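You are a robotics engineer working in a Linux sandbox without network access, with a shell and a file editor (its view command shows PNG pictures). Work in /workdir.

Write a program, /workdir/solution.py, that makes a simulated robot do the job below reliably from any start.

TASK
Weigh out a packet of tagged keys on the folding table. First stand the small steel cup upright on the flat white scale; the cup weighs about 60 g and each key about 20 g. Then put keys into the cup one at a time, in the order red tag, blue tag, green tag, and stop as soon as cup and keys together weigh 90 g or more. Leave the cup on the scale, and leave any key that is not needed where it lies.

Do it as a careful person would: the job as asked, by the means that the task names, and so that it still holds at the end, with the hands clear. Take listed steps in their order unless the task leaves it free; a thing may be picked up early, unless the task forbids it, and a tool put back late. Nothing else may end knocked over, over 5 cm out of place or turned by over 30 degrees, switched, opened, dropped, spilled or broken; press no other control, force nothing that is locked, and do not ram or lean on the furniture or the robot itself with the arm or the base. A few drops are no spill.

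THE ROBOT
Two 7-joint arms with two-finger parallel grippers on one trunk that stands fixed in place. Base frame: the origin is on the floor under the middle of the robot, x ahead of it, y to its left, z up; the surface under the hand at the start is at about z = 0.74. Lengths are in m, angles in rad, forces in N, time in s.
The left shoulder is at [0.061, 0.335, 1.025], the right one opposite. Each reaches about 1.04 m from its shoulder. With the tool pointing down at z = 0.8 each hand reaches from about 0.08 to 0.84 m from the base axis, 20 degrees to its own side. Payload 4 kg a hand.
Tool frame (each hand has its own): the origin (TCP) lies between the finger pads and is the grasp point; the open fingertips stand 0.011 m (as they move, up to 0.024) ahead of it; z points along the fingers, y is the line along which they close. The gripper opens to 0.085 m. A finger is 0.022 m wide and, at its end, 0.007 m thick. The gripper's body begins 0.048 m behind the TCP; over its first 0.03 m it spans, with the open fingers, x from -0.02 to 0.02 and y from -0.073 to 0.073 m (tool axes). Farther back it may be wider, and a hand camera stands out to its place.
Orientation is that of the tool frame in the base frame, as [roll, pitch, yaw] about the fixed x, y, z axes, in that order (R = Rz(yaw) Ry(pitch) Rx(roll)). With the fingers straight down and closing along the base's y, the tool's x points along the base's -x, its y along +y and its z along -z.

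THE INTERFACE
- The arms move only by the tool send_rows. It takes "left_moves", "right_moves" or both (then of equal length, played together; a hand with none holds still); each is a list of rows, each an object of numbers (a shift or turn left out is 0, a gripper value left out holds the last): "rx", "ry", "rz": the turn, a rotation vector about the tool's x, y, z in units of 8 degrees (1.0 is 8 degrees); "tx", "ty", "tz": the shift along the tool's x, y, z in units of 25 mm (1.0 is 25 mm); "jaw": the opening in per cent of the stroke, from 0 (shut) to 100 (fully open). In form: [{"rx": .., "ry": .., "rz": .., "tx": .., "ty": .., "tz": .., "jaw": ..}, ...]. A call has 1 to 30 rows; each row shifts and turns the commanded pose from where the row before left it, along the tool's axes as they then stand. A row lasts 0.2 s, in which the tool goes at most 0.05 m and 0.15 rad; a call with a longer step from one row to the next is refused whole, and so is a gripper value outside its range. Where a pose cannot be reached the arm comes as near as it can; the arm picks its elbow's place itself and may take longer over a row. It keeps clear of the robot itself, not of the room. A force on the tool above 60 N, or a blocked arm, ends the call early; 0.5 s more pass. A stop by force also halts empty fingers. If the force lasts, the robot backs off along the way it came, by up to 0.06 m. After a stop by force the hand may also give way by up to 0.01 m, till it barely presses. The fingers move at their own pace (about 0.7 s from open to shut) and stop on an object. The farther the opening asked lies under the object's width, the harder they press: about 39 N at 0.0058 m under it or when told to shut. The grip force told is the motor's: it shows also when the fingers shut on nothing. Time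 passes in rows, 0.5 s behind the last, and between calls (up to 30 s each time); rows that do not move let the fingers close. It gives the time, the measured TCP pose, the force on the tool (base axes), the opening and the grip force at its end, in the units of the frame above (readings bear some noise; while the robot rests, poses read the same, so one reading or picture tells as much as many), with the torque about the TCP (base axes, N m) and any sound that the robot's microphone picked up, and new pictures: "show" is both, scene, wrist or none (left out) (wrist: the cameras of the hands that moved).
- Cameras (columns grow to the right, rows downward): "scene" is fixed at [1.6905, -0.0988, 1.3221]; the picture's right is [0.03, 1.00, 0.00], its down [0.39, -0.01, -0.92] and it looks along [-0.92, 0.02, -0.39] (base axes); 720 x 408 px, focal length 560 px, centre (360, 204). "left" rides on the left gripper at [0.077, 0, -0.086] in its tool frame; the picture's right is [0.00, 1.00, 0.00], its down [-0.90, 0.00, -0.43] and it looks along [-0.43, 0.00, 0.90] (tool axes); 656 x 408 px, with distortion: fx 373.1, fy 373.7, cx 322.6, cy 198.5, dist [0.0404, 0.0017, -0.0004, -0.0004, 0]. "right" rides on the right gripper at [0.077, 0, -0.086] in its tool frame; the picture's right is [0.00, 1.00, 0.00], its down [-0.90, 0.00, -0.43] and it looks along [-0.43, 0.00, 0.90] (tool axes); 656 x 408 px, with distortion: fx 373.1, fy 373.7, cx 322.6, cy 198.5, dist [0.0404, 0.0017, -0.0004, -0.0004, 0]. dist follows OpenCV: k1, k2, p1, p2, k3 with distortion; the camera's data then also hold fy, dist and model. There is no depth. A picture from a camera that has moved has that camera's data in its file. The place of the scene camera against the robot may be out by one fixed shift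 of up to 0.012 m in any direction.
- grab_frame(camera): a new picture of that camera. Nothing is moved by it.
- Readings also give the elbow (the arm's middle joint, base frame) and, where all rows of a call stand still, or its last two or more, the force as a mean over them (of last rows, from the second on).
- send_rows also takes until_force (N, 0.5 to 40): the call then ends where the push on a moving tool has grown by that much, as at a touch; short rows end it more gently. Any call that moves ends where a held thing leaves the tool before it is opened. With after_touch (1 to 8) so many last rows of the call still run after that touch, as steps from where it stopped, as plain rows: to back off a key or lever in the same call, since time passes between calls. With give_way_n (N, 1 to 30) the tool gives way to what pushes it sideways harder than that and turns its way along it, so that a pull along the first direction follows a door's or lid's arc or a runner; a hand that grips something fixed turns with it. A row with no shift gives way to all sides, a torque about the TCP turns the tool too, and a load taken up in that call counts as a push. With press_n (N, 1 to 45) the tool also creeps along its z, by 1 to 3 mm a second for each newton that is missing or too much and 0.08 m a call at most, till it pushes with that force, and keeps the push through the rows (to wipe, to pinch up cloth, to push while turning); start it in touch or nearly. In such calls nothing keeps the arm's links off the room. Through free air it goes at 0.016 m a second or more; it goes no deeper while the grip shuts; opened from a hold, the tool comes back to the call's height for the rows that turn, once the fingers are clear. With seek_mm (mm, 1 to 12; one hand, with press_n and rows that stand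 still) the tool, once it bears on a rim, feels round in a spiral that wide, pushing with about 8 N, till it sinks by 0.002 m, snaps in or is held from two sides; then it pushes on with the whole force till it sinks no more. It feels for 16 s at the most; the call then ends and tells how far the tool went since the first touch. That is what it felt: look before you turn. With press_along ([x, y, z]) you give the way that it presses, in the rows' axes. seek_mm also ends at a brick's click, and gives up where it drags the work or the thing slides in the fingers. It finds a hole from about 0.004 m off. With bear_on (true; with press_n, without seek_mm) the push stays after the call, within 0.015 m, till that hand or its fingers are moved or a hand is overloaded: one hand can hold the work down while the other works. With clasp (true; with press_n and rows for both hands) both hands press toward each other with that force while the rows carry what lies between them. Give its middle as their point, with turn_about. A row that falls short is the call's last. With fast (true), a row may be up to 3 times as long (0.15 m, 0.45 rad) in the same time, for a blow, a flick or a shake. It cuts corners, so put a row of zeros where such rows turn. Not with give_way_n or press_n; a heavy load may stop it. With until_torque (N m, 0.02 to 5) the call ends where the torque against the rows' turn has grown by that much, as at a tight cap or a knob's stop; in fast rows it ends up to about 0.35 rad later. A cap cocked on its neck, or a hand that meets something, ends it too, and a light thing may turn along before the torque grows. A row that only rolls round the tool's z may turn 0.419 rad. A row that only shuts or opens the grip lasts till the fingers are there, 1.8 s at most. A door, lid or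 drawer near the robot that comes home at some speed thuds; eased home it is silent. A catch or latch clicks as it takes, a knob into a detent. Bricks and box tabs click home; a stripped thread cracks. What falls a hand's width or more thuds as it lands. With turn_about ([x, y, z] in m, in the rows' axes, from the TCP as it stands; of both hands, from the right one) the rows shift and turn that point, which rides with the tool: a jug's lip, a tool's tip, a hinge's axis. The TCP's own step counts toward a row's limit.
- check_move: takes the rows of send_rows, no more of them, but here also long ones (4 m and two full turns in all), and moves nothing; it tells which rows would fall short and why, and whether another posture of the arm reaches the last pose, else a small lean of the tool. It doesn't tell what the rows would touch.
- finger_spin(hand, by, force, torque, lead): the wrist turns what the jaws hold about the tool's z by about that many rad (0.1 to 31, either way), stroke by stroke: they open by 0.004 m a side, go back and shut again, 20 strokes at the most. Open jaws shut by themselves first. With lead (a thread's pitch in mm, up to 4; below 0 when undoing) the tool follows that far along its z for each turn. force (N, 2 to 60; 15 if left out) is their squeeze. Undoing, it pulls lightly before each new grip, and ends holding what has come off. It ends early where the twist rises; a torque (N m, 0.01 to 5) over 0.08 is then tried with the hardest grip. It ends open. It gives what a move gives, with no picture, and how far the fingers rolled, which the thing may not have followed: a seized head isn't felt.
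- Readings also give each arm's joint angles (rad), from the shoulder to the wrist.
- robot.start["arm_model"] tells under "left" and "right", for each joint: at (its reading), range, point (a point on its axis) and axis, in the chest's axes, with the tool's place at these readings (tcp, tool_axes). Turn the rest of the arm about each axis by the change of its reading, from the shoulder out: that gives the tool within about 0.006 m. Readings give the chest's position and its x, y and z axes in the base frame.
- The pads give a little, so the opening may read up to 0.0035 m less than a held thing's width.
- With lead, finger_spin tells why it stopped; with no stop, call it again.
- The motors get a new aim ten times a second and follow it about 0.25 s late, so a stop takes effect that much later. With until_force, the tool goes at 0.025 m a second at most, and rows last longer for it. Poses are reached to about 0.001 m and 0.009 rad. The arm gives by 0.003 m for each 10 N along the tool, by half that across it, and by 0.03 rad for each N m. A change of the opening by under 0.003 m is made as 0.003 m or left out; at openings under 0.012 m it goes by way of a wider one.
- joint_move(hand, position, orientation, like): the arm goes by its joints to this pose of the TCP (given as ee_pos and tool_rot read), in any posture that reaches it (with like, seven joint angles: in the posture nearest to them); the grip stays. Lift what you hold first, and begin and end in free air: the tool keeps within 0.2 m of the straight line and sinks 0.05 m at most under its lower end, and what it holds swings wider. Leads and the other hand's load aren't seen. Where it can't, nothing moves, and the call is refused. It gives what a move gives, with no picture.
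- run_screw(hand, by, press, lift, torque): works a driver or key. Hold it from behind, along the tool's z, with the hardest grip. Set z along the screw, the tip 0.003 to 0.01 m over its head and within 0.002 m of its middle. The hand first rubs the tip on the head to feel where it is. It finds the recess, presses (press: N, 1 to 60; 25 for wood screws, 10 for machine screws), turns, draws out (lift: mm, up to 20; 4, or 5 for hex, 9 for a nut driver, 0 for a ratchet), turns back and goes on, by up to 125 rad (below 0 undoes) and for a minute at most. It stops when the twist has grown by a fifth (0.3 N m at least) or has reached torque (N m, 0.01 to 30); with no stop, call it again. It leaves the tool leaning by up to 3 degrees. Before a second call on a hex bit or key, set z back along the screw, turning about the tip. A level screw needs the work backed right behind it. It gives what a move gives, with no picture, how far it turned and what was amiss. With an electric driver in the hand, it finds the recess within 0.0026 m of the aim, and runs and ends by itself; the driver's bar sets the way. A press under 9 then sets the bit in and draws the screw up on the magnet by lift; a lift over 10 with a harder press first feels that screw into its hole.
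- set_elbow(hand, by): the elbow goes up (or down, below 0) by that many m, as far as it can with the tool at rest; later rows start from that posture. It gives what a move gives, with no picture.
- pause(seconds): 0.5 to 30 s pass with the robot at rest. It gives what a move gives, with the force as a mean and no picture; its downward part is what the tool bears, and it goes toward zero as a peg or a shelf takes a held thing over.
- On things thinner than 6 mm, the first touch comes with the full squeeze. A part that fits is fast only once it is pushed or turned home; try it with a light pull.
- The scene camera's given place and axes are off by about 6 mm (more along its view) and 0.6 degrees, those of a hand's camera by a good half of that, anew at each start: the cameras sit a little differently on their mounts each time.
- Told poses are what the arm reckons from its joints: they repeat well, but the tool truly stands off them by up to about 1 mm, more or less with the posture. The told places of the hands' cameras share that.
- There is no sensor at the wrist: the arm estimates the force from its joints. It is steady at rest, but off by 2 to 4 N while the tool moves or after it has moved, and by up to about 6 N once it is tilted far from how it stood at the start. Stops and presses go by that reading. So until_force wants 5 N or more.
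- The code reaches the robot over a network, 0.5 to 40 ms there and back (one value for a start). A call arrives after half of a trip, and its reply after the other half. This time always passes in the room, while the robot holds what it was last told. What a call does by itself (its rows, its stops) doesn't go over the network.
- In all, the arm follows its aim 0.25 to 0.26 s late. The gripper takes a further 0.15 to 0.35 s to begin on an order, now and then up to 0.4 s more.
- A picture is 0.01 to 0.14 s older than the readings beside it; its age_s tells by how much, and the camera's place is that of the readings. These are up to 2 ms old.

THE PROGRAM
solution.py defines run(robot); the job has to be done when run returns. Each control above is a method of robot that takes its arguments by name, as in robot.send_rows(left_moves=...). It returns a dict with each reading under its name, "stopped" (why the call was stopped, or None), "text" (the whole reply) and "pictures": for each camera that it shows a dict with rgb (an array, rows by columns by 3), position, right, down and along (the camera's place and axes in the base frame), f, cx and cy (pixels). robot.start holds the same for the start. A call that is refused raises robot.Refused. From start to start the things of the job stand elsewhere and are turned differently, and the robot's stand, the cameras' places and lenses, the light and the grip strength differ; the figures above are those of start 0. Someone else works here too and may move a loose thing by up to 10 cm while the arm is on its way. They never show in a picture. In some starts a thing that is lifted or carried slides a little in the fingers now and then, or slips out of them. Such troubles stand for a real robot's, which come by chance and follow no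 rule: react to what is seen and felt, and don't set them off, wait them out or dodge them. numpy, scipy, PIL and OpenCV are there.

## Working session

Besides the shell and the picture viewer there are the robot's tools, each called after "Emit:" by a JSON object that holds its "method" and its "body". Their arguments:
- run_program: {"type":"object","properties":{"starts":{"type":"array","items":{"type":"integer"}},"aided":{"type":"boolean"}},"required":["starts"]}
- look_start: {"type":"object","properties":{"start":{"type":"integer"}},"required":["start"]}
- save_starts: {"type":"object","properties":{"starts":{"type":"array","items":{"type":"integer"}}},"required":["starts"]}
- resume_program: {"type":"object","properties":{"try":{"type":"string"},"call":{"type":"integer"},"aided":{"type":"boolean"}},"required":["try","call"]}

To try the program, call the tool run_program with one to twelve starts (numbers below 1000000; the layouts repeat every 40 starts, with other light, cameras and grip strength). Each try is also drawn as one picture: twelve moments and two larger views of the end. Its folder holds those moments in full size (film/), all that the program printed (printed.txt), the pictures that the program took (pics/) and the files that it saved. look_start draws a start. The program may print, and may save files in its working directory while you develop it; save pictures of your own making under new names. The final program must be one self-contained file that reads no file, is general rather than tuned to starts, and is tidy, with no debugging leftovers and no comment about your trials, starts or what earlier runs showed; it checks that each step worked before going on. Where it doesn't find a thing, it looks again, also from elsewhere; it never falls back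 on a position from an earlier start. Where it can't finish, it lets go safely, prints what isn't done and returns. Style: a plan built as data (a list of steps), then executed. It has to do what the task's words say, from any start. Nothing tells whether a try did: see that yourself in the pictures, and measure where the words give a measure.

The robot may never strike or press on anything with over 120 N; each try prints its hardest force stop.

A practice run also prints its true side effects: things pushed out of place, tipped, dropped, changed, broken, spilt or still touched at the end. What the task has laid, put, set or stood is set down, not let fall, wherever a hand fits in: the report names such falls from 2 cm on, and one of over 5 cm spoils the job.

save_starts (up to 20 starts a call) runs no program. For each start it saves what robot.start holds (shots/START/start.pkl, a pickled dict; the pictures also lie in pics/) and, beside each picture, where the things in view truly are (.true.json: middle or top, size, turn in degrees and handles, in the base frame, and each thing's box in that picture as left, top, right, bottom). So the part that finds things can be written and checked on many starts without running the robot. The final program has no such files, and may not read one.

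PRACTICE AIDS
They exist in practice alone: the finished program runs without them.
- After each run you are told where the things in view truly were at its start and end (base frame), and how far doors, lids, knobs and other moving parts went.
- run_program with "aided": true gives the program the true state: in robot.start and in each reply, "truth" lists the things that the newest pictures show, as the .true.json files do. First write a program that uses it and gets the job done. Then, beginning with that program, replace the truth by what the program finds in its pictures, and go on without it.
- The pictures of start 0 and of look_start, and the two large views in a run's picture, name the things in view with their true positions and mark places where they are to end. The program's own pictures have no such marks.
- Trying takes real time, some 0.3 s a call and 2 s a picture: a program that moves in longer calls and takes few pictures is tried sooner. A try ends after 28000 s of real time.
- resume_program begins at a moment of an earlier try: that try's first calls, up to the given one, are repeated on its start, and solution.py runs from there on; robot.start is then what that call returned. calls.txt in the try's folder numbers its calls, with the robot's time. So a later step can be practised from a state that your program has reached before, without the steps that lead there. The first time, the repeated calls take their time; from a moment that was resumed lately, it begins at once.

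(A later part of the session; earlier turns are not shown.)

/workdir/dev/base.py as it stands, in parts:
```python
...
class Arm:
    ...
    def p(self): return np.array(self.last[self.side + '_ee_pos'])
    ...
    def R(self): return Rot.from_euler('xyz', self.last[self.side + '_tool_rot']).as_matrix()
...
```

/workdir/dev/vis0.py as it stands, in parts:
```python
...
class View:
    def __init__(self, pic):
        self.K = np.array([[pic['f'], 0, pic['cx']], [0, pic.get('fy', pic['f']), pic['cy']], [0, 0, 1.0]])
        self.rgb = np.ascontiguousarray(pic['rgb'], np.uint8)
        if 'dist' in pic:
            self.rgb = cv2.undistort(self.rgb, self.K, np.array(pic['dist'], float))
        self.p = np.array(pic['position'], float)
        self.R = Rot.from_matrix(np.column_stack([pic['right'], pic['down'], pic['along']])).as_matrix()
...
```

View /workdir/view/a.jpg

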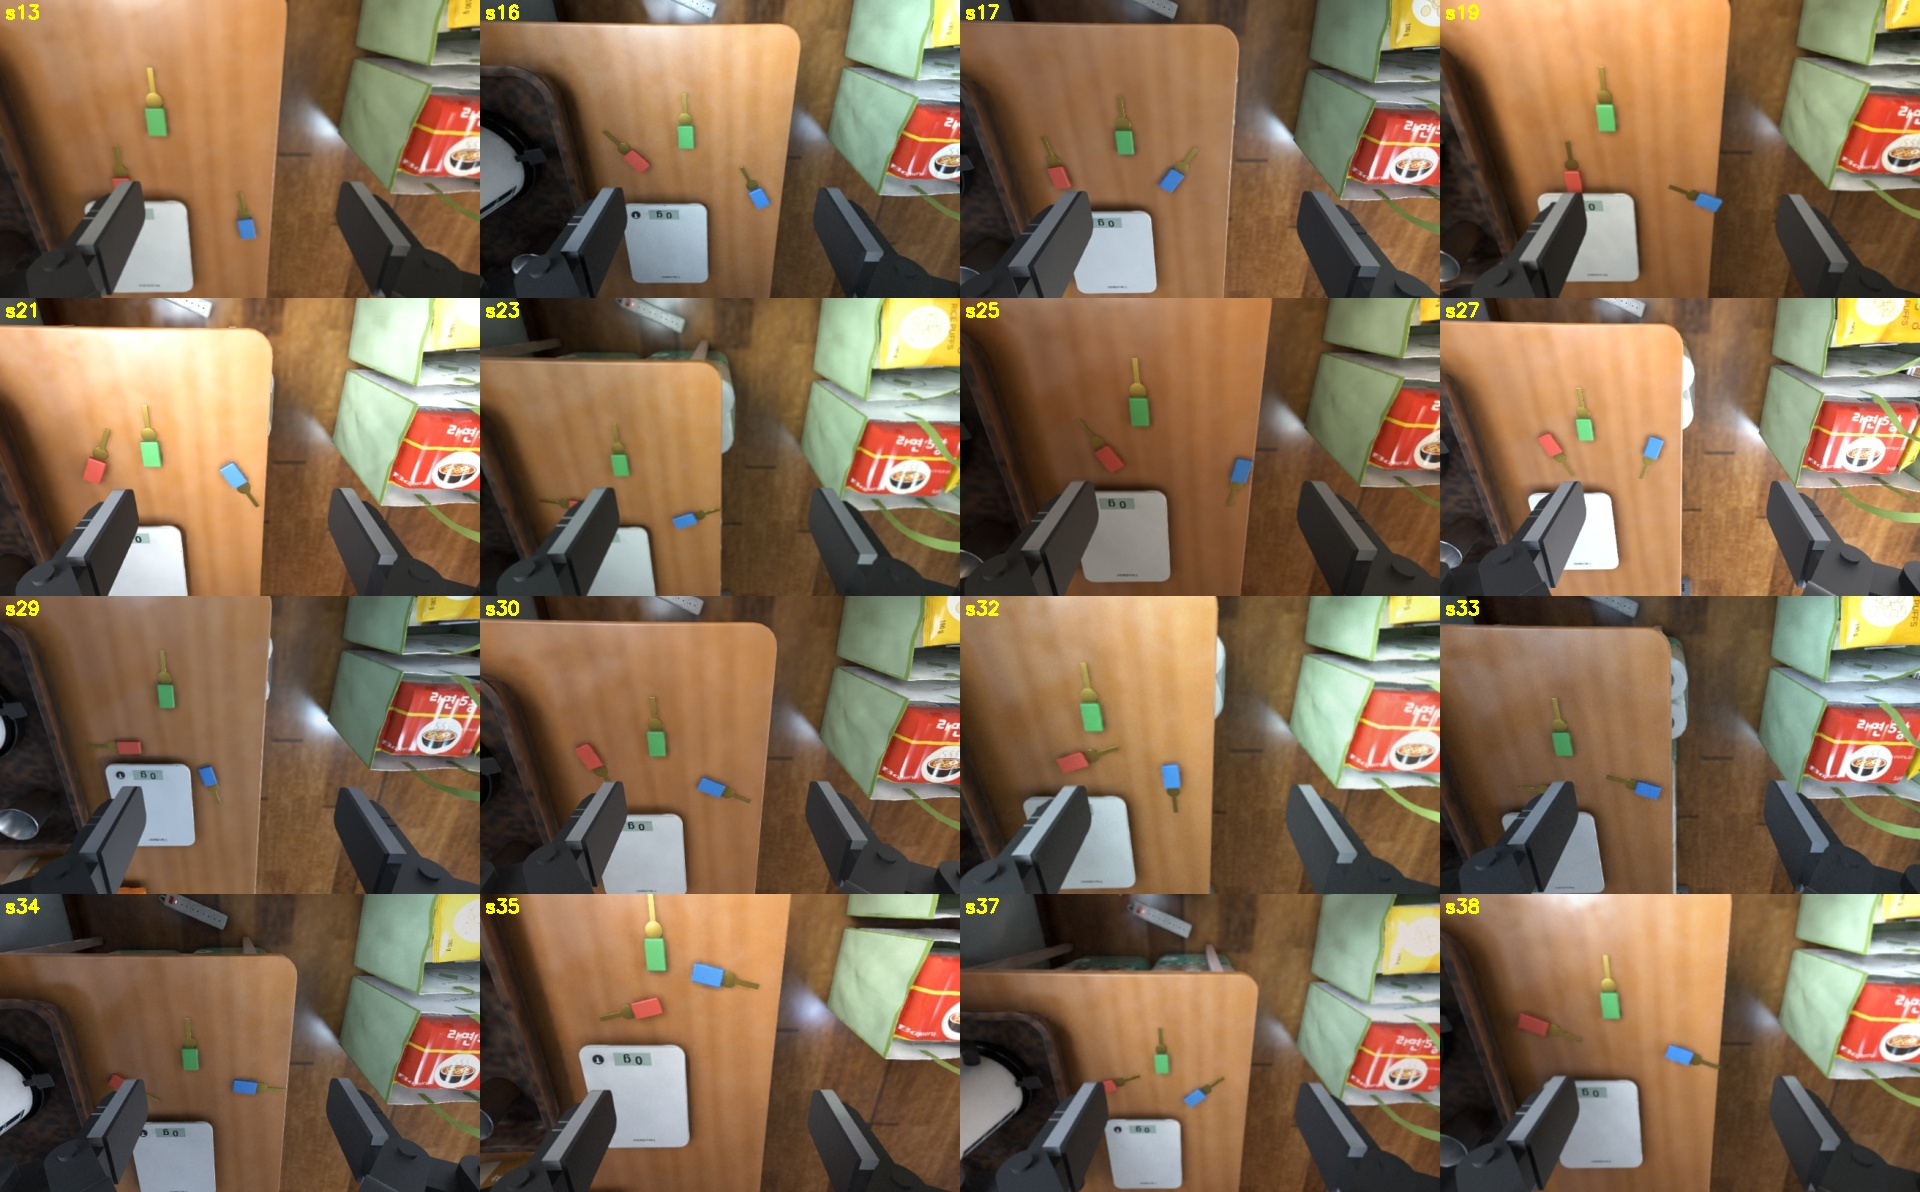

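```bash
cd /workdir && mkdir -p src && cat > src/a_head.py <<'E'
"""Weigh out tagged keys: stand the steel cup on the scale, then add keys until it shows 90 g.

Everything is found with the hand cameras.  Lengths are in m, angles in rad, poses in the base frame.
"""
import itertools
import math
from collections import namedtuple

import cv2
import numpy as np
from scipy.spatial import cKDTree
from scipy.spatial.transform import Rotation

TARGET_GRAMS, CUP_GRAMS, KEY_GRAMS = 90, 60, 20
KEY_ORDER = ("red", "blue", "green")
TAG_HUES = {"red": (-25, 14), "blue": (188, 235), "green": (100, 165)}

# Shapes of the things.  A key's frame lies under the middle of its tag, with x toward the tip.
TABLE = 0.74
CUP_HEIGHT, CUP_FLOOR, RIM_RADIUS, FOOT_RADIUS = 0.078, 0.004, 0.037, 0.027
SCALE_SIZE, SCALE_CORNER, PAN_SHIFT = (0.22, 0.17, 0.018), 0.02, 0.018
DISPLAY_AT, DISPLAY_SIZE = (-0.085, 0.0), (0.024, 0.06)
TARE_AT, TARE_RADIUS = (-0.085, -0.055), 0.009
TAG_SIZE, BOW_AT, BOW_RADIUS, TIP_AT, BLADE_WIDTH = (0.045, 0.028, 0.008), 0.0325, 0.012, 0.0795, 0.008

# Shape of the arms.
UPPER_ARM, FOREARM, WRIST_TO_TCP, FULL_GAP = 0.421, 0.314, 0.3095, 0.085

UP = np.array([0.0, 0.0, 1.0])
deg = math.radians


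class Trouble(Exception):
    """A step did not work out and has to be tried again."""


# ---------------------------------------------------------------- geometry

def unit(v):
    return np.asarray(v, float) / np.linalg.norm(v)


def wrap(angle):
    return (angle + math.pi) % (2 * math.pi) - math.pi


def heading(angle):
    return np.array([math.cos(angle), math.sin(angle), 0.0])


def bearing(v):
    return math.atan2(v[1], v[0])


def apart(a, b):
    """Level distance between two points."""
    return math.hypot(a[0] - b[0], a[1] - b[1])


def turn(vector):
    return cv2.Rodrigues(np.asarray(vector, float))[0]


def turn_vector(R):
    return Rotation.from_matrix(R).as_rotvec()


def attitude(azimuth, tilt):
    """Tool axes with the camera toward `azimuth` and the fingers tilted that way from straight down."""
    z = math.sin(tilt) * heading(azimuth) - math.cos(tilt) * UP
    x = math.cos(tilt) * heading(azimuth) + math.sin(tilt) * UP
    return np.column_stack([x, np.cross(z, x), z])


class Pose(namedtuple("Pose", "p R")):
    """A frame: its origin p and its axes R."""

    @staticmethod
    def level(x, y, z, yaw=0.0):
        return Pose(np.array([x, y, z]), turn(UP * yaw))

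    def at(self, points):
        return self.p + np.asarray(points, float) @ self.R.T

    def local(self, points):
        return (np.asarray(points, float) - self.p) @ self.R

    def times(self, other):
        return Pose(self.at(other.p), self.R @ other.R)

    def inverse(self):
        return Pose(-self.p @ self.R, self.R.T)

    def shifted(self, by):
        return Pose(self.p + by, self.R)

    def backed(self, by):
        return self.shifted(-by * self.R[:, 2])

    @property
    def yaw(self):
        return bearing(self.R[:, 0])


def fingertip(gap):
    """How far the fingertips stand ahead of the TCP at this opening."""
    return float(np.interp(gap, [0.028, 0.045, 0.06, FULL_GAP], [0.024, 0.022, 0.019, 0.011]))


def climb(score, start, spans, rounds=5, steps=5):
    """Maximise score(rows of parameters) on grids that shrink round the best row."""
    best, spans = np.array(start, float), np.array(spans, float)
    ticks = [np.linspace(-1, 1, steps) if span else [0.0] for span in spans]
    offsets = np.stack(np.meshgrid(*ticks), -1).reshape(-1, len(spans))
    for _ in range(rounds):
        rows = best + offsets * spans
        values = score(rows)
        best, spans = rows[values.argmax()], spans * 2 / (steps - 1)
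    return best, float(values.max())


E
cat > src/b_see.py <<'E'
# ---------------------------------------------------------------- pictures

class View:
    """One picture with its camera.  Pixels that lie outside or behind the fingers read as NaN."""

    def __init__(self, picture, mount_error=(0.0, 0.0, 0.0), fingers=()):
        self.K = np.array([[picture["f"], 0, picture["cx"]],
                           [0, picture.get("fy", picture["f"]), picture["cy"]], [0, 0, 1.0]])
        axes = np.column_stack([picture["right"], picture["down"], picture["along"]])
        self.R = Rotation.from_matrix(axes).as_matrix()
        self.p = np.array(picture["position"], float) + self.R @ mount_error
        raw, lens = np.ascontiguousarray(picture["rgb"], np.uint8), np.array(picture.get("dist", [0.0] * 5), float)
        self.rgb = cv2.undistort(raw, self.K, lens)
        self.free = cv2.undistort(np.full(raw.shape[:2], 255, np.uint8), self.K, lens)
        for corners in fingers:
            cv2.fillConvexPoly(self.free, cv2.convexHull(self.pixel(corners).astype(np.int32)), 0)
        self.free = cv2.erode(self.free, np.ones((5, 5), np.uint8)) == 255
        smooth = cv2.GaussianBlur(self.rgb.astype(np.float32), (0, 0), 0.8)
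        self.hsv = cv2.cvtColor(smooth / 255, cv2.COLOR_RGB2HSV)
        self.tone = np.log(smooth + 20)
        self.tone[~self.free] = self.hsv[~self.free] = np.nan

    def pixel(self, points):
        seen = (np.asarray(points) - self.p) @ (self.K @ self.R.T).T
        return seen[..., :2] / np.maximum(seen[..., 2:], 1e-3)

    def ray(self, pixels):
        pixels = np.asarray(pixels, float)
        return np.concatenate([pixels, np.ones_like(pixels[..., :1])], -1) @ (self.R @ np.linalg.inv(self.K)).T

    def on_level(self, pixels, z):
        ray = self.ray(pixels)
        return self.p + ray * (z - self.p[2]) / np.minimum(ray[..., 2:], -1e-3)

    def sample(self, points, image):
        pixels = self.pixel(points).astype(np.float32)
        count = pixels.size // 2
        table = np.resize(pixels, (count // 1024 + 1, 1024, 2))
        values = cv2.remap(image, table, None, cv2.INTER_LINEAR, borderValue=[np.nan] * 4)
        return values.reshape((-1,) + image.shape[2:])[:count].reshape(pixels.shape[:-1] + image.shape[2:])

    def edge(self, points, normals):
        """Strength (0 to 1) of the picture's edges across these normals."""
        step = normals * 1.3 / self.K[0, 0] * np.linalg.norm(points - self.p, axis=-1, keepdims=True)
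        jump = np.linalg.norm(self.sample(points + step, self.tone) - self.sample(points - step, self.tone), axis=-1)
        return jump / (jump + 0.25)


def raster(frame, length, width, cell):
    """Points of a level picture round a frame, with the frame's x at the top."""
    xs, ys = (np.linspace(size / 2, -size / 2, round(size / cell) + 1) for size in (length, width))
    return frame.at(np.stack(np.meshgrid(xs, ys, [0.0], indexing="ij"), -1)[:, :, 0])


# An outline is an array of rows [x, y, z, nx, ny, nz]: points on a thing's edges with their normals.

def arc(centre, radius, count, first=0.0, last=2 * math.pi, z=0.0):
    normals = np.array([heading(first + (last - first) * (i + 0.5) / count) for i in range(count)])
    return np.hstack([np.append(centre, z) + radius * normals, normals])


def stroke(start, end, normal, count):
    return np.hstack([np.linspace(start, end, count), np.tile(normal, (count, 1))])


def sides(centre, size, corner, spacing, z=0.0):
    parts = []
    for axis, sign in itertools.product((0, 1), (1, -1)):
        normal, run = sign * np.eye(3)[axis], np.eye(3)[1 - axis] * (size[1 - axis] / 2 - corner)
        middle = np.append(centre, z) + normal * size[axis] / 2
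        parts.append(stroke(middle - run, middle + run, normal, round(2 * run.sum() / spacing) + 1))
    return np.vstack(parts)


RIM_OUTLINE = arc((0, 0), RIM_RADIUS, 72)
SCALE_OUTLINE = np.vstack([sides((0, 0), SCALE_SIZE, SCALE_CORNER, 0.006),
                           sides(DISPLAY_AT, DISPLAY_SIZE, 0.002, 0.004), arc(TARE_AT, TARE_RADIUS, 20)])
TAG_OUTLINE = sides((0, 0), TAG_SIZE, 0.004, 0.003, z=TAG_SIZE[2] - 0.002)
BLADE_OUTLINE = np.vstack(
    [arc((BOW_AT, 0), BOW_RADIUS, 8, side * deg(30), side * deg(125), z=0.002) for side in (1, -1)]
    + [stroke((0.047, side * BLADE_WIDTH / 2, 0.002), (0.077, side * BLADE_WIDTH / 2, 0.002), (0, side, 0), 12)
       for side in (1, -1)])
PAD_OUTLINE = np.vstack([part * [1, side, 1, 1, side, 1] for side in (1, -1) for part in (
    stroke((-0.011, 0.0427, -0.024), (-0.011, 0.0427, 0.004), (0, 1, 0), 10),
    stroke((0.011, 0.0441, -0.025), (0.011, 0.0441, 0.006), (0, 1, 0), 10),
    stroke((0.011, 0.0495, -0.025), (0.011, 0.0495, 0.006), (0, 1, 0), 10),
    stroke((0.0102, 0.0435, 0.0095), (0.0102, 0.049, 0.0095), (0.7, 0, 0.7), 8),
    stroke((0.011, 0.044, -0.0265), (0.011, 0.049, -0.0265), (0.7, 0, 0.7), 8),
    stroke((0.009, 0.0425, -0.0265), (-0.009, 0.0425, -0.0265), (0, 1, 0), 6))])


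def outline_score(views, outline, rows):
    """Mean edge strength of an outline laid at each row [x, y, z, yaw]; hidden points count as faint."""
    axes = Rotation.from_euler("z", rows[:, 3:]).as_matrix().transpose(0, 2, 1)
    points, normals = outline[:, :3] @ axes + rows[:, None, :3], outline[:, 3:] @ axes
    return np.mean([np.nan_to_num(view.edge(points, normals), nan=0.2).mean(1) for view in views], 0)


def fit_outline(views, outline, start, spans):
    row, score = climb(lambda rows: outline_score(views, outline, rows), start, spans, rounds=4, steps=7)
    return Pose.level(*row), score


def sweep_outline(views, outline, centre, span, yaws, cell):
    """The row [x, y, z, yaw] round `centre` at which the views' edges run most nearly along the outline."""
    points = raster(Pose.level(*centre), span, span, cell)
    field = np.zeros(points.shape[:2], np.complex64)
    witnesses = np.zeros(points.shape[:2], np.float32)
    for view in views:
        picture = view.sample(points, view.tone)
        slope = cv2.Sobel(picture, -1, 0, 1) + 1j * cv2.Sobel(picture, -1, 1, 0)
        lines = (slope ** 2).sum(2) / ((np.abs(slope) ** 2).sum(2) + 0.3)
        field += np.nan_to_num(lines)
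        witnesses += ~np.isnan(lines)
    field /= np.maximum(witnesses, 1)
    half = math.ceil(np.linalg.norm(outline[:, :2], axis=1).max() / cell) + 1
    found = []
    for yaw in yaws:
        spots, normals = ((outline[:, i] + 1j * outline[:, i + 1]) * np.exp(1j * yaw) for i in (0, 3))
        kernel = np.zeros((2 * half + 1,) * 2, np.complex64)
        np.add.at(kernel, tuple(np.rint(half - part / cell).astype(int) for part in (spots.real, spots.imag)),
                  normals ** 2 / len(outline))
        match = sum(cv2.filter2D(part(field).copy(), -1, part(kernel).copy(), borderType=cv2.BORDER_CONSTANT)
                    for part in (np.real, np.imag))
        found.append((float(match.max()), [*points.reshape(-1, 3)[match.argmax()], yaw]))
    return max(found)


def measure_mount(view, tool):
    """How far a hand camera sits off its told place (in its own axes), judged by the open fingers."""
    points, normals = tool.at(PAD_OUTLINE[:, :3]), PAD_OUTLINE[:, 3:] @ tool.R.T

    def score(errors):
        return np.nan_to_num(view.edge(points - (errors @ view.R.T)[:, None], normals)).mean(1)

    rough, _ = climb(score, (0, 0, 0), (0.007, 0.007, 0.017), rounds=1, steps=25)
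    return climb(score, rough, (0.001, 0.001, 0.002), rounds=3)[0]


def find_scale(views, around, span):
    """The frame in the middle of the scale's top (x points away from the display), or None."""
    match, row = sweep_outline(views, SCALE_OUTLINE, (*around[:2], TABLE + SCALE_SIZE[2]), span,
                               np.arange(0, 2 * math.pi, deg(3)), 0.003)
    if match < 0.35:
        return None
    return fit_outline(views, SCALE_OUTLINE, row, (0.005, 0.005, 0, deg(3)))[0]


def find_cup(views, around, span, levels):
    """The middle of the upright cup's rim, sought at the given heights, or None."""
    match, row = max(sweep_outline(views, RIM_OUTLINE, (*around[:2], z), span, [0.0], 0.002) for z in levels)
    rim, score = fit_outline(views, RIM_OUTLINE, row, (0.004, 0.004, 0.006, 0))
    inside = rim.at(RIM_OUTLINE[:, :3] * 0.8)
    colour = np.hstack([view.sample(inside, view.hsv)[:, 1] for view in views])
    if match < 0.5 or not np.nanmedian(colour) < 0.4:
        return None
    return rim.p


def tag_patches(view, colour):
    """The pixels of each patch that has this tag's colour, largest patch first."""
    low, high = TAG_HUES[colour]
    hue, saturation, value = np.moveaxis(view.hsv, -1, 0)
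    mask = ((hue - low) % 360 < high - low) & (saturation > (0.36 if colour == "blue" else 0.25)) & (value > 0.25)
    mask = cv2.morphologyEx(mask.astype(np.uint8), cv2.MORPH_OPEN, np.ones((3, 3), np.uint8))
    _, labels, stats, _ = cv2.connectedComponentsWithStats(mask)
    order = 1 + np.argsort(-stats[1:, cv2.CC_STAT_AREA])
    return [np.argwhere(labels == label)[:, ::-1] for label in order[:12] if stats[label, cv2.CC_STAT_AREA] > 40]


def find_key(view, colour, support):
    """The frame of the lying key with this tag, or None.  support(point) is the height of what it lies on."""
    found = []
    for pixels in tag_patches(view, colour):
        floor = support(view.on_level(pixels.mean(0), TABLE + SCALE_SIZE[2]))
        spots = view.on_level(pixels, floor + TAG_SIZE[2] - 0.002)[:, :2]
        centre, size, angle = cv2.minAreaRect(spots.astype(np.float32))
        if not (0.02 < min(size) < 0.04 and 0.03 < max(size) < 0.058):
            continue
        for quarter in range(4):
            key, _ = fit_outline([view], np.vstack([TAG_OUTLINE, BLADE_OUTLINE]),
                                 (*centre, floor, deg(angle + 90 * quarter)), (0.003, 0.003, 0, deg(7)))
            row = np.array([[*key.p, key.yaw]])
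            tag, blade = (outline_score([view], part, row)[0] for part in (TAG_OUTLINE, BLADE_OUTLINE))
            hue = view.sample(key.at([(x, 0, 0.002) for x in np.linspace(0.028, 0.075, 16)]), view.hsv)[:, 0]
            brass = np.mean((hue > 36) & (hue < 75))
            if tag > 0.3 and brass > 0.25:
                found.append((tag + blade + 0.3 * brass, len(found), key))
    return max(found)[2] if found else None


def stereo_points(left, middle, right):
    """Points of the room on which three pictures, taken side by side, agree."""
    depths, reach = [], 112
    matcher = cv2.StereoSGBM_create(8, reach, 7, P1=400, P2=1600, disp12MaxDiff=1, uniquenessRatio=12,
                                    speckleWindowSize=100, speckleRange=1, mode=cv2.STEREO_SGBM_MODE_HH4)

    def detail(rgb):
        grey = np.log(cv2.cvtColor(rgb, cv2.COLOR_RGB2GRAY) + 20.0)
        return np.clip(128 + 150 * (cv2.GaussianBlur(grey, (0, 0), 0.8) - cv2.GaussianBlur(grey, (0, 0), 8)), 0, 255)

    for other in (left, right):
        base = (other.p - middle.p) @ middle.R[:, 0]
        flip = slice(None, None, 1 if base > 0 else -1)
        align = middle.K @ middle.R.T @ other.R @ np.linalg.inv(other.K)
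        pair = (middle.rgb, cv2.warpPerspective(other.rgb, align, other.rgb.shape[1::-1]))
        pair = [np.pad(detail(rgb)[:, flip], ((0, 0), (reach + 8, 0))).astype(np.uint8) for rgb in pair]
        shift = matcher.compute(*pair)[:, reach + 8:][:, flip] / 16
        depths.append(np.where(shift > 8, middle.K[0, 0] * abs(base) / np.maximum(shift, 1), np.nan))
    texture = cv2.blur(np.abs(cv2.Sobel(detail(middle.rgb), -1, 1, 0)), (5, 5))
    sure = middle.free & (texture > 10) & (np.abs(depths[0] - depths[1]) < 0.015)
    sure = cv2.morphologyEx(sure.astype(np.uint8), cv2.MORPH_OPEN, np.ones((3, 3), np.uint8)) > 0
    return middle.p + middle.ray(np.argwhere(sure)[:, ::-1]) * np.mean(depths, 0)[sure][:, None]


def finger_corners(tool, gap):
    """Corners of two hulls that cover the fingers in the hand's own picture."""
    half, tip = gap / 2, fingertip(gap) + 0.001
    corners = np.array([(0.012, half - 0.001, tip), (-0.012, half - 0.001, tip), (0.012, half + 0.011, tip),
                        (-0.012, half - 0.001, -0.05), (0.02, half + 0.05, -0.035), (0.02, half, -0.05)])
    return [tool.at(corners * [1, side, 1]) for side in (1, -1)]


E
cat > dev/lib.py <<'E'
import json,pickle,glob,time,sys,os
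exec(open('/workdir/src/a_head.py').read()); exec(open('/workdir/src/b_see.py').read())
np.set_printoptions(precision=4,suppress=True,linewidth=200)
def load(f):
    d=json.load(open(f[:-4]+'.json')); d['rgb']=cv2.imread(f)[:,:,::-1]; return d
CAM=Pose(np.array([0.077,0,-0.086]),Rotation.from_matrix(np.array([[0,1,0],[-0.9024,0,-0.4309],[-0.4309,0,0.9024]]).T).as_matrix())
def tool_of(d):
    v=View(d); return Pose(v.p,v.R).times(CAM.inverse())
_m={}
def mount(run,side):
    if (run,side) not in _m:
        d=load(f'{run}/pics/000_{side}.png'); _m[run,side]=measure_mount(View(d),tool_of(d))
    return _m[run,side]
def V(f,gap=0.085):
    d=load(f); run=f.split('/pics/')[0]; side=f[:-4].split('_')[-1]
    if side=='scene': return View(d)
    return View(d,mount(run,side),finger_corners(tool_of(d),gap) if gap is not None else ())
E
cat > dev/t8.py <<'E'
exec(open('dev/lib.py').read())
E=[];M=[]
for s in range(40):
  for c in('left','right'):
    f=f'shots/{s}/pics/000_{c}.png'; v=V(f); M.append(mount(f'shots/{s}',c))
    T=[t for cc in ('left','right','scene') for t in json.load(open(f'shots/{s}/pics/000_{cc}.true.json'))['things']]
    tr=[Pose.level(*t['centre'][:2],TABLE,deg(t['yaw']-90)) for t in T if 'key' in t['name']]
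    out=[]
    for col in KEY_ORDER:
        k=find_key(v,col,lambda p:TABLE)
        if k is None: out.append(col[0]+'-'); continue
        t=min(tr,key=lambda t:apart(t.at([-0.0285,0,0]),k.p)); e=np.r_[(k.p-t.at([-0.0285,0,0]))[:2]*1000,math.degrees(wrap(k.yaw-t.yaw))]
        if np.abs(e).max()>9: out.append(f'{col} BAD {e}')
        else: E.append(e)
    if c=='left' or any('BAD' in o for o in out): print(s,c,out,end='; ')
print(); print(len(E),np.mean(E,0),np.std(E,0),np.abs(E).max(0)); print(np.mean(M,0),np.std(M,0),np.abs(M).max(0))
fs=sorted(glob.glob('runs/004_start0/pics/*_right.png'))[1:]
vs=[V(f) for f in fs]; t=time.time()
s=find_scale(vs,(0.7,-0.1),0.9); print(s.p,s.yaw,time.time()-t)
print(find_cup(vs,(0.7,-0.1),0.9,[0.82,0.835]),time.time()-t)
for n in ['007','009','012','014','028','031']:
    v=V(f'runs/003_start2/pics/{n}_right.png'); print(n,find_cup([v],(0.8,-0.2),0.6,[0.82,0.835]),[sweep_outline([v],RIM_OUTLINE,(0.8,-0.2,z),0.6,[0.0],0.002)[0] for z in (0.818,0.826,0.836)]); s=find_scale([v],(0.8,-0.1),0.5); print('   ',s and (s.p,s.yaw))
E
python3 dev/t8.py
```

```text
0 left []; 1 left []; 2 left []; 3 left []; 4 left ['r-']; 5 left []; 6 left []; 7 left []; 8 left ['r-']; 9 left []; 10 left []; 11 left []; 12 left ['r-']; 13 left ['r-']; 13 right ['red BAD [-9.3461 -0.1009 -0.1445]', 'b-']; 14 left []; 15 left ['r-', 'green BAD [-95.7522  28.4591 -70.8555]']; 15 right ['r-', 'b-', 'green BAD [-92.2019  36.4302 -69.2549]']; 16 left []; 17 left []; 18 left ['r-']; 19 left ['r-']; 20 left []; 21 left []; 22 left []; 23 left ['r-']; 24 left ['r-']; 25 left []; 26 left ['red BAD [ -93.7204  312.2401 -125.6316]']; 27 left []; 28 left []; 29 left []; 30 left ['r-']; 31 left []; 32 left []; 33 left ['r-']; 34 left ['r-']; 35 left []; 36 left []; 37 left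 ['r-', 'green BAD [-83.4906 -71.3123  49.3235]']; 37 right ['b-', 'green BAD [-84.1166 -66.0765  50.9889]']; 38 left []; 39 left []; 
179 [-0.5349 -0.1408  0.0314] [2.144  2.2162 1.1612] [6.6665 6.9953 5.1682]
[ 0.      0.0008 -0.0002] [0.0017 0.002  0.0043] [0.0043 0.0049 0.0118]
[ 0.8202 -0.0189  0.758 ] 0.0012928364829587623 0.723304271697998
[ 0.8006 -0.2483  0.8283] 0.9626100063323975
007 [ 0.8006 -0.2999  0.8281] [0.8780840635299683, 0.939486563205719, 0.8864967823028564]
    (array([ 0.7908, -0.3091,  0.758 ]), -3.032994389021257)
009 [ 0.801  -0.3002  0.8269] [0.8307037353515625, 0.9376184940338135, 0.7498359680175781]
    (array([ 0.8015, -0.3058,  0.758 ]), -3.132542798209082)
012 [ 0.801  -0.3002  0.8267] [0.8690682649612427, 0.9331793189048767, 0.5394096970558167]
    None
014 None [0.429543673992157, 0.35322707891464233, 0.3000295162200928]
    None
028 [ 0.8448 -0.0678  0.8242] [0.8963274359703064, 0.9168327450752258, 0.7968102097511292]
    (array([ 0.8201, -0.0709,  0.758 ]), -0.0006464182414793814)
031 [ 0.8499 -0.0673  0.8213] [0.8362977504730225, 0.8444349765777588, 0.8383814692497253]
    (array([ 0.8203, -0.0705,  0.758 ]), -0.0006464182414793814)<string>:112: RuntimeWarning: invalid value encountered in divide
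```

```bash
cd /workdir && cat > dev/t9.py <<'E'
exec(open('dev/lib.py').read())
ims=[]
for n,c in [('009',(0.8,-0.3,0.826)),('012',(0.8,-0.3,0.826)),('014',(0.8,-0.3,0.826)),('028',(0.84,-0.069,0.836)),('031',(0.84,-0.069,0.836))]:
    v=V(f'runs/003_start2/pics/{n}_right.png')
    r=np.arange(0.028,0.044,0.0001); a=np.arange(0,2*np.pi,np.pi/400)
    P=np.array(c)+r[:,None,None]*np.array([heading(x) for x in a])[None]
    im=v.sample(P,v.rgb.astype(np.float32)); im=np.nan_to_num(im).astype(np.uint8)
    for rr in (0.034,0.037): im[int((rr-0.028)/0.0001),::8]=(255,0,0)
    ims.append(im)
fs=sorted(glob.glob('runs/004_start0/pics/*_right.png'))[1:]
vs=[V(f) for f in fs]
for v in vs[:5]: print(sweep_outline([v],SCALE_OUTLINE,(0.8,-0.1,0.758),0.6,np.arange(0,2*np.pi,deg(3)),0.003))
for n in ['007','009','028','031','034']:
    v=V(f'runs/003_start2/pics/{n}_right.png'); print(n,sweep_outline([v],SCALE_OUTLINE,(0.8,-0.1,0.758),0.6,np.arange(0,2*np.pi,deg(3)),0.003))
cv2.imwrite('view/a.png',np.vstack(ims)[:,:,::-1])
E
python3 dev/t9.py
```

```text
(0.6838304400444031, [np.float64(0.8180000000000001), np.float64(-0.019000000000000017), np.float64(0.758), np.float64(0.0)])
(0.6655336618423462, [np.float64(0.821), np.float64(-0.019000000000000017), np.float64(0.758), np.float64(0.0)])
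(0.9155197739601135, [np.float64(0.821), np.float64(-0.019000000000000017), np.float64(0.758), np.float64(0.0)])
(0.9283140897750854, [np.float64(0.8180000000000001), np.float64(-0.019000000000000017), np.float64(0.758), np.float64(0.0)])
(0.7257788181304932, [np.float64(0.8180000000000001), np.float64(-0.019000000000000017), np.float64(0.758), np.float64(0.0)])
007 (0.4134046137332916, [np.float64(0.794), np.float64(-0.30400000000000005), np.float64(0.758), np.float64(3.1939525311496233)])
009 (0.40604400634765625, [np.float64(0.8), np.float64(-0.30400000000000005), np.float64(0.758), np.float64(3.1415926535897936)])
028 (0.6117916703224182, [np.float64(0.821), np.float64(-0.07000000000000003), np.float64(0.758), np.float64(0.0)])
031 (0.7546010613441467, [np.float64(0.821), np.float64(-0.07000000000000003), np.float64(0.758), np.float64(0.0)])
034 (0.5182664394378662, [np.float64(0.821), np.float64(-0.07000000000000003), np.float64(0.758), np.float64(0.0)])<string>:112: RuntimeWarning: invalid value encountered in divide
```

View /workdir/view/a.png

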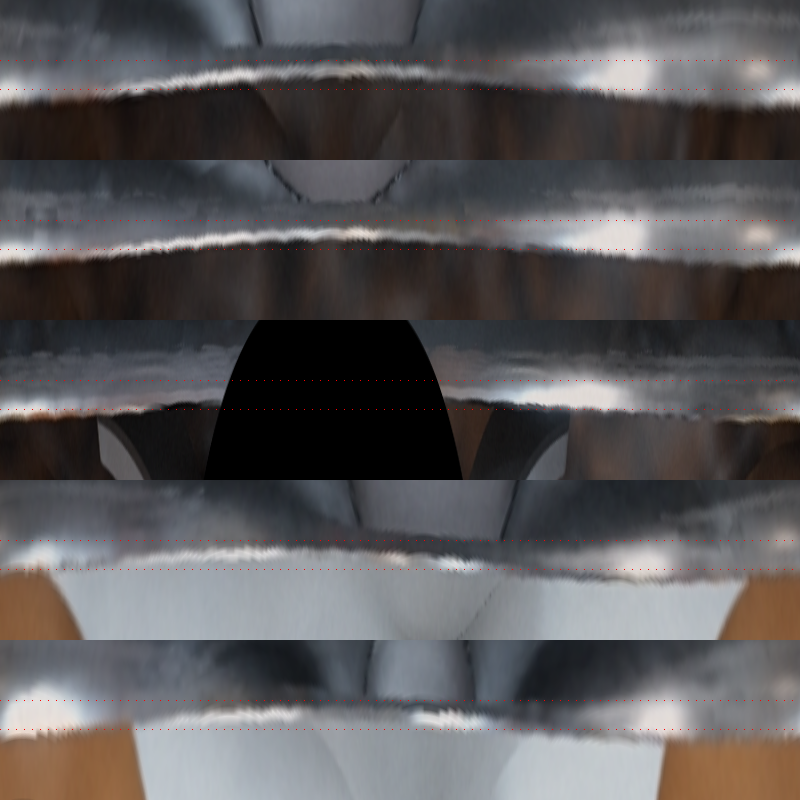

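```bash
cd /workdir && cat > dev/glyph.py <<'E'
exec(open('dev/lib.py').read())
import warnings; warnings.simplefilter('ignore')
def ink_of(v,scale):
    fr=scale.times(Pose.level(*DISPLAY_AT,0))
    g=v.sample(raster(fr,0.022,0.057,0.00025),v.rgb.astype(np.float32)).mean(2)
    lo,hi=np.percentile(g,[3,80]); return np.clip((hi-g)/(hi-lo),0,1)
fs=sorted(glob.glob('runs/004_start0/pics/*_left.png'))[1:]
lab='0 98 6 257 258 258 356 355 355 355 457 457 457 456'.split()
S=list(zip(fs,lab))+[('runs/003_start2/pics/031_right.png','60'),('runs/003_start2/pics/028_right.png','60')]
if os.path.exists('dev/more_digits.json'): S+=json.load(open('dev/more_digits.json'))
G={}
for f,l in S:
    v=V(f); sc=find_scale([v],(0.83,-0.05),0.4); ink=ink_of(v,sc)
    cols=np.flatnonzero((ink>0.5).sum(0)>2); 
    right=cols[-1]; n=len(l)
    pitch=46.5 if n<3 else 44.2
    digits=ink[:,:int(right-1.5*pitch)]; rows=np.flatnonzero((digits>0.5).sum(1)>2)
    print(l,cols[0],cols[-1],cols[-1]-cols[0],rows[0],rows[-1])
    for i,d in enumerate(l):
        x1=right-1.5*pitch-(n-1-i)*pitch; cx=x1-pitch/2; cy=(rows[0]+rows[-1])/2; k=pitch/46.5
        M=np.array([[k,0,cx-23.5*k],[0,k,cy-32*k]])
        G.setdefault(d,[]).append(cv2.warpAffine(ink,M,(48,65),flags=cv2.WARP_INVERSE_MAP|cv2.INTER_LINEAR))
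im=np.hstack([np.mean(G[d],0) if d in G else np.zeros((65,48)) for d in '0123456789'])
cv2.imwrite('view/a.png',cv2.resize(im*255,None,fx=2,fy=2))
small=[cv2.resize(np.mean(G[d],0) if d in G else np.zeros((65,48)),(10,13),interpolation=cv2.INTER_AREA) for d in '0123456789']
for r in range(13): print(' '.join(''.join('.+#'[int(x>0.3)+int(x>0.62)] for x in g[r]/max(g.max(),1e-6)) for g in small))
E
python3 dev/glyph.py
```

```text
0 56 171 115 6 66
98 31 197 166 7 67
6 55 173 118 6 66
257 15 213 198 9 65
258 14 213 199 9 65
258 14 213 199 9 65
356 15 213 198 9 65
355 15 212 197 9 65
355 15 213 198 9 65
355 14 212 198 9 65
457 12 212 200 9 64
457 12 212 200 9 65
457 12 212 200 9 64
456 12 213 201 9 64
60 30 195 165 6 67
60 30 195 165 6 66
..++#++... .......... ..++++.... ..+++++... .....++... .+++++++.. ..+++++... .++++++++. ..+++++... .++#++....
.+#####+.. .......... .######+.. .######+.. ....###+.. .#######++ .+#####+.. +########+ .#######+. #######+..
+##++###+. .......... +###+###+. +##++###+. ...+###+.. +##++++... +###+###+. .+++++###+ +##+++##+. ###++##+.+
+##...##+. .......... +#+..+##++ +++..+##++ ..+####+.. +##+...... ###...+... .....+##+. +##...###. ##+..+##++
###...###. .......... .....+##++ .....+##++ ..+####+.. +##++++... ###+...... .....###.. +##+.+##+. ##+..+##++
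###...###. .......... ....+###++ ...+###+.. .+##++#+.. +#######+. #######+.. ....+##+.. .#######.. ##+..###+.
###...###. .......... ...+###+.. ..+####+.. +#++++#+.. +###++###+ ########++ ...+##+... .+#####+.. ########+.
###...###. .......... ..+###+... ....+###+. +#+.+##+.. ......###+ ###..+##++ ...+##+... +##+++##+. +#######++
###...###. .......... .+##+..... .....+###. #########+ ......+##+ ###...###+ ...###.... ###...###+ ....++##+#
+##...##+. .......... +##+...... +#+..+###+ +########+ +++...###+ ###..+##++ ..+##+.... ###...###+ ++..+##+.#
+##++###.. .......... +####+++++ +###+###++ ....++#+.. +#######++ +###+###+. ..+##+.... ###+++###. ###+###+.+
.+#####+.. .......... +#######+. .+#####+.. .....+#+.. .+#####+.. .+#####+.. ..+##..... +#######+. +#####+...
..++++.... .......... ......+... ...+++.... .......... ...+++.... ..++++.... ...+...... ..+++++... ..+++.....[ WARN:0@6.030] global loadsave.cpp:1063 imwrite_ Unsupported depth image for selected encoder is fallbacked to CV_8U.
```

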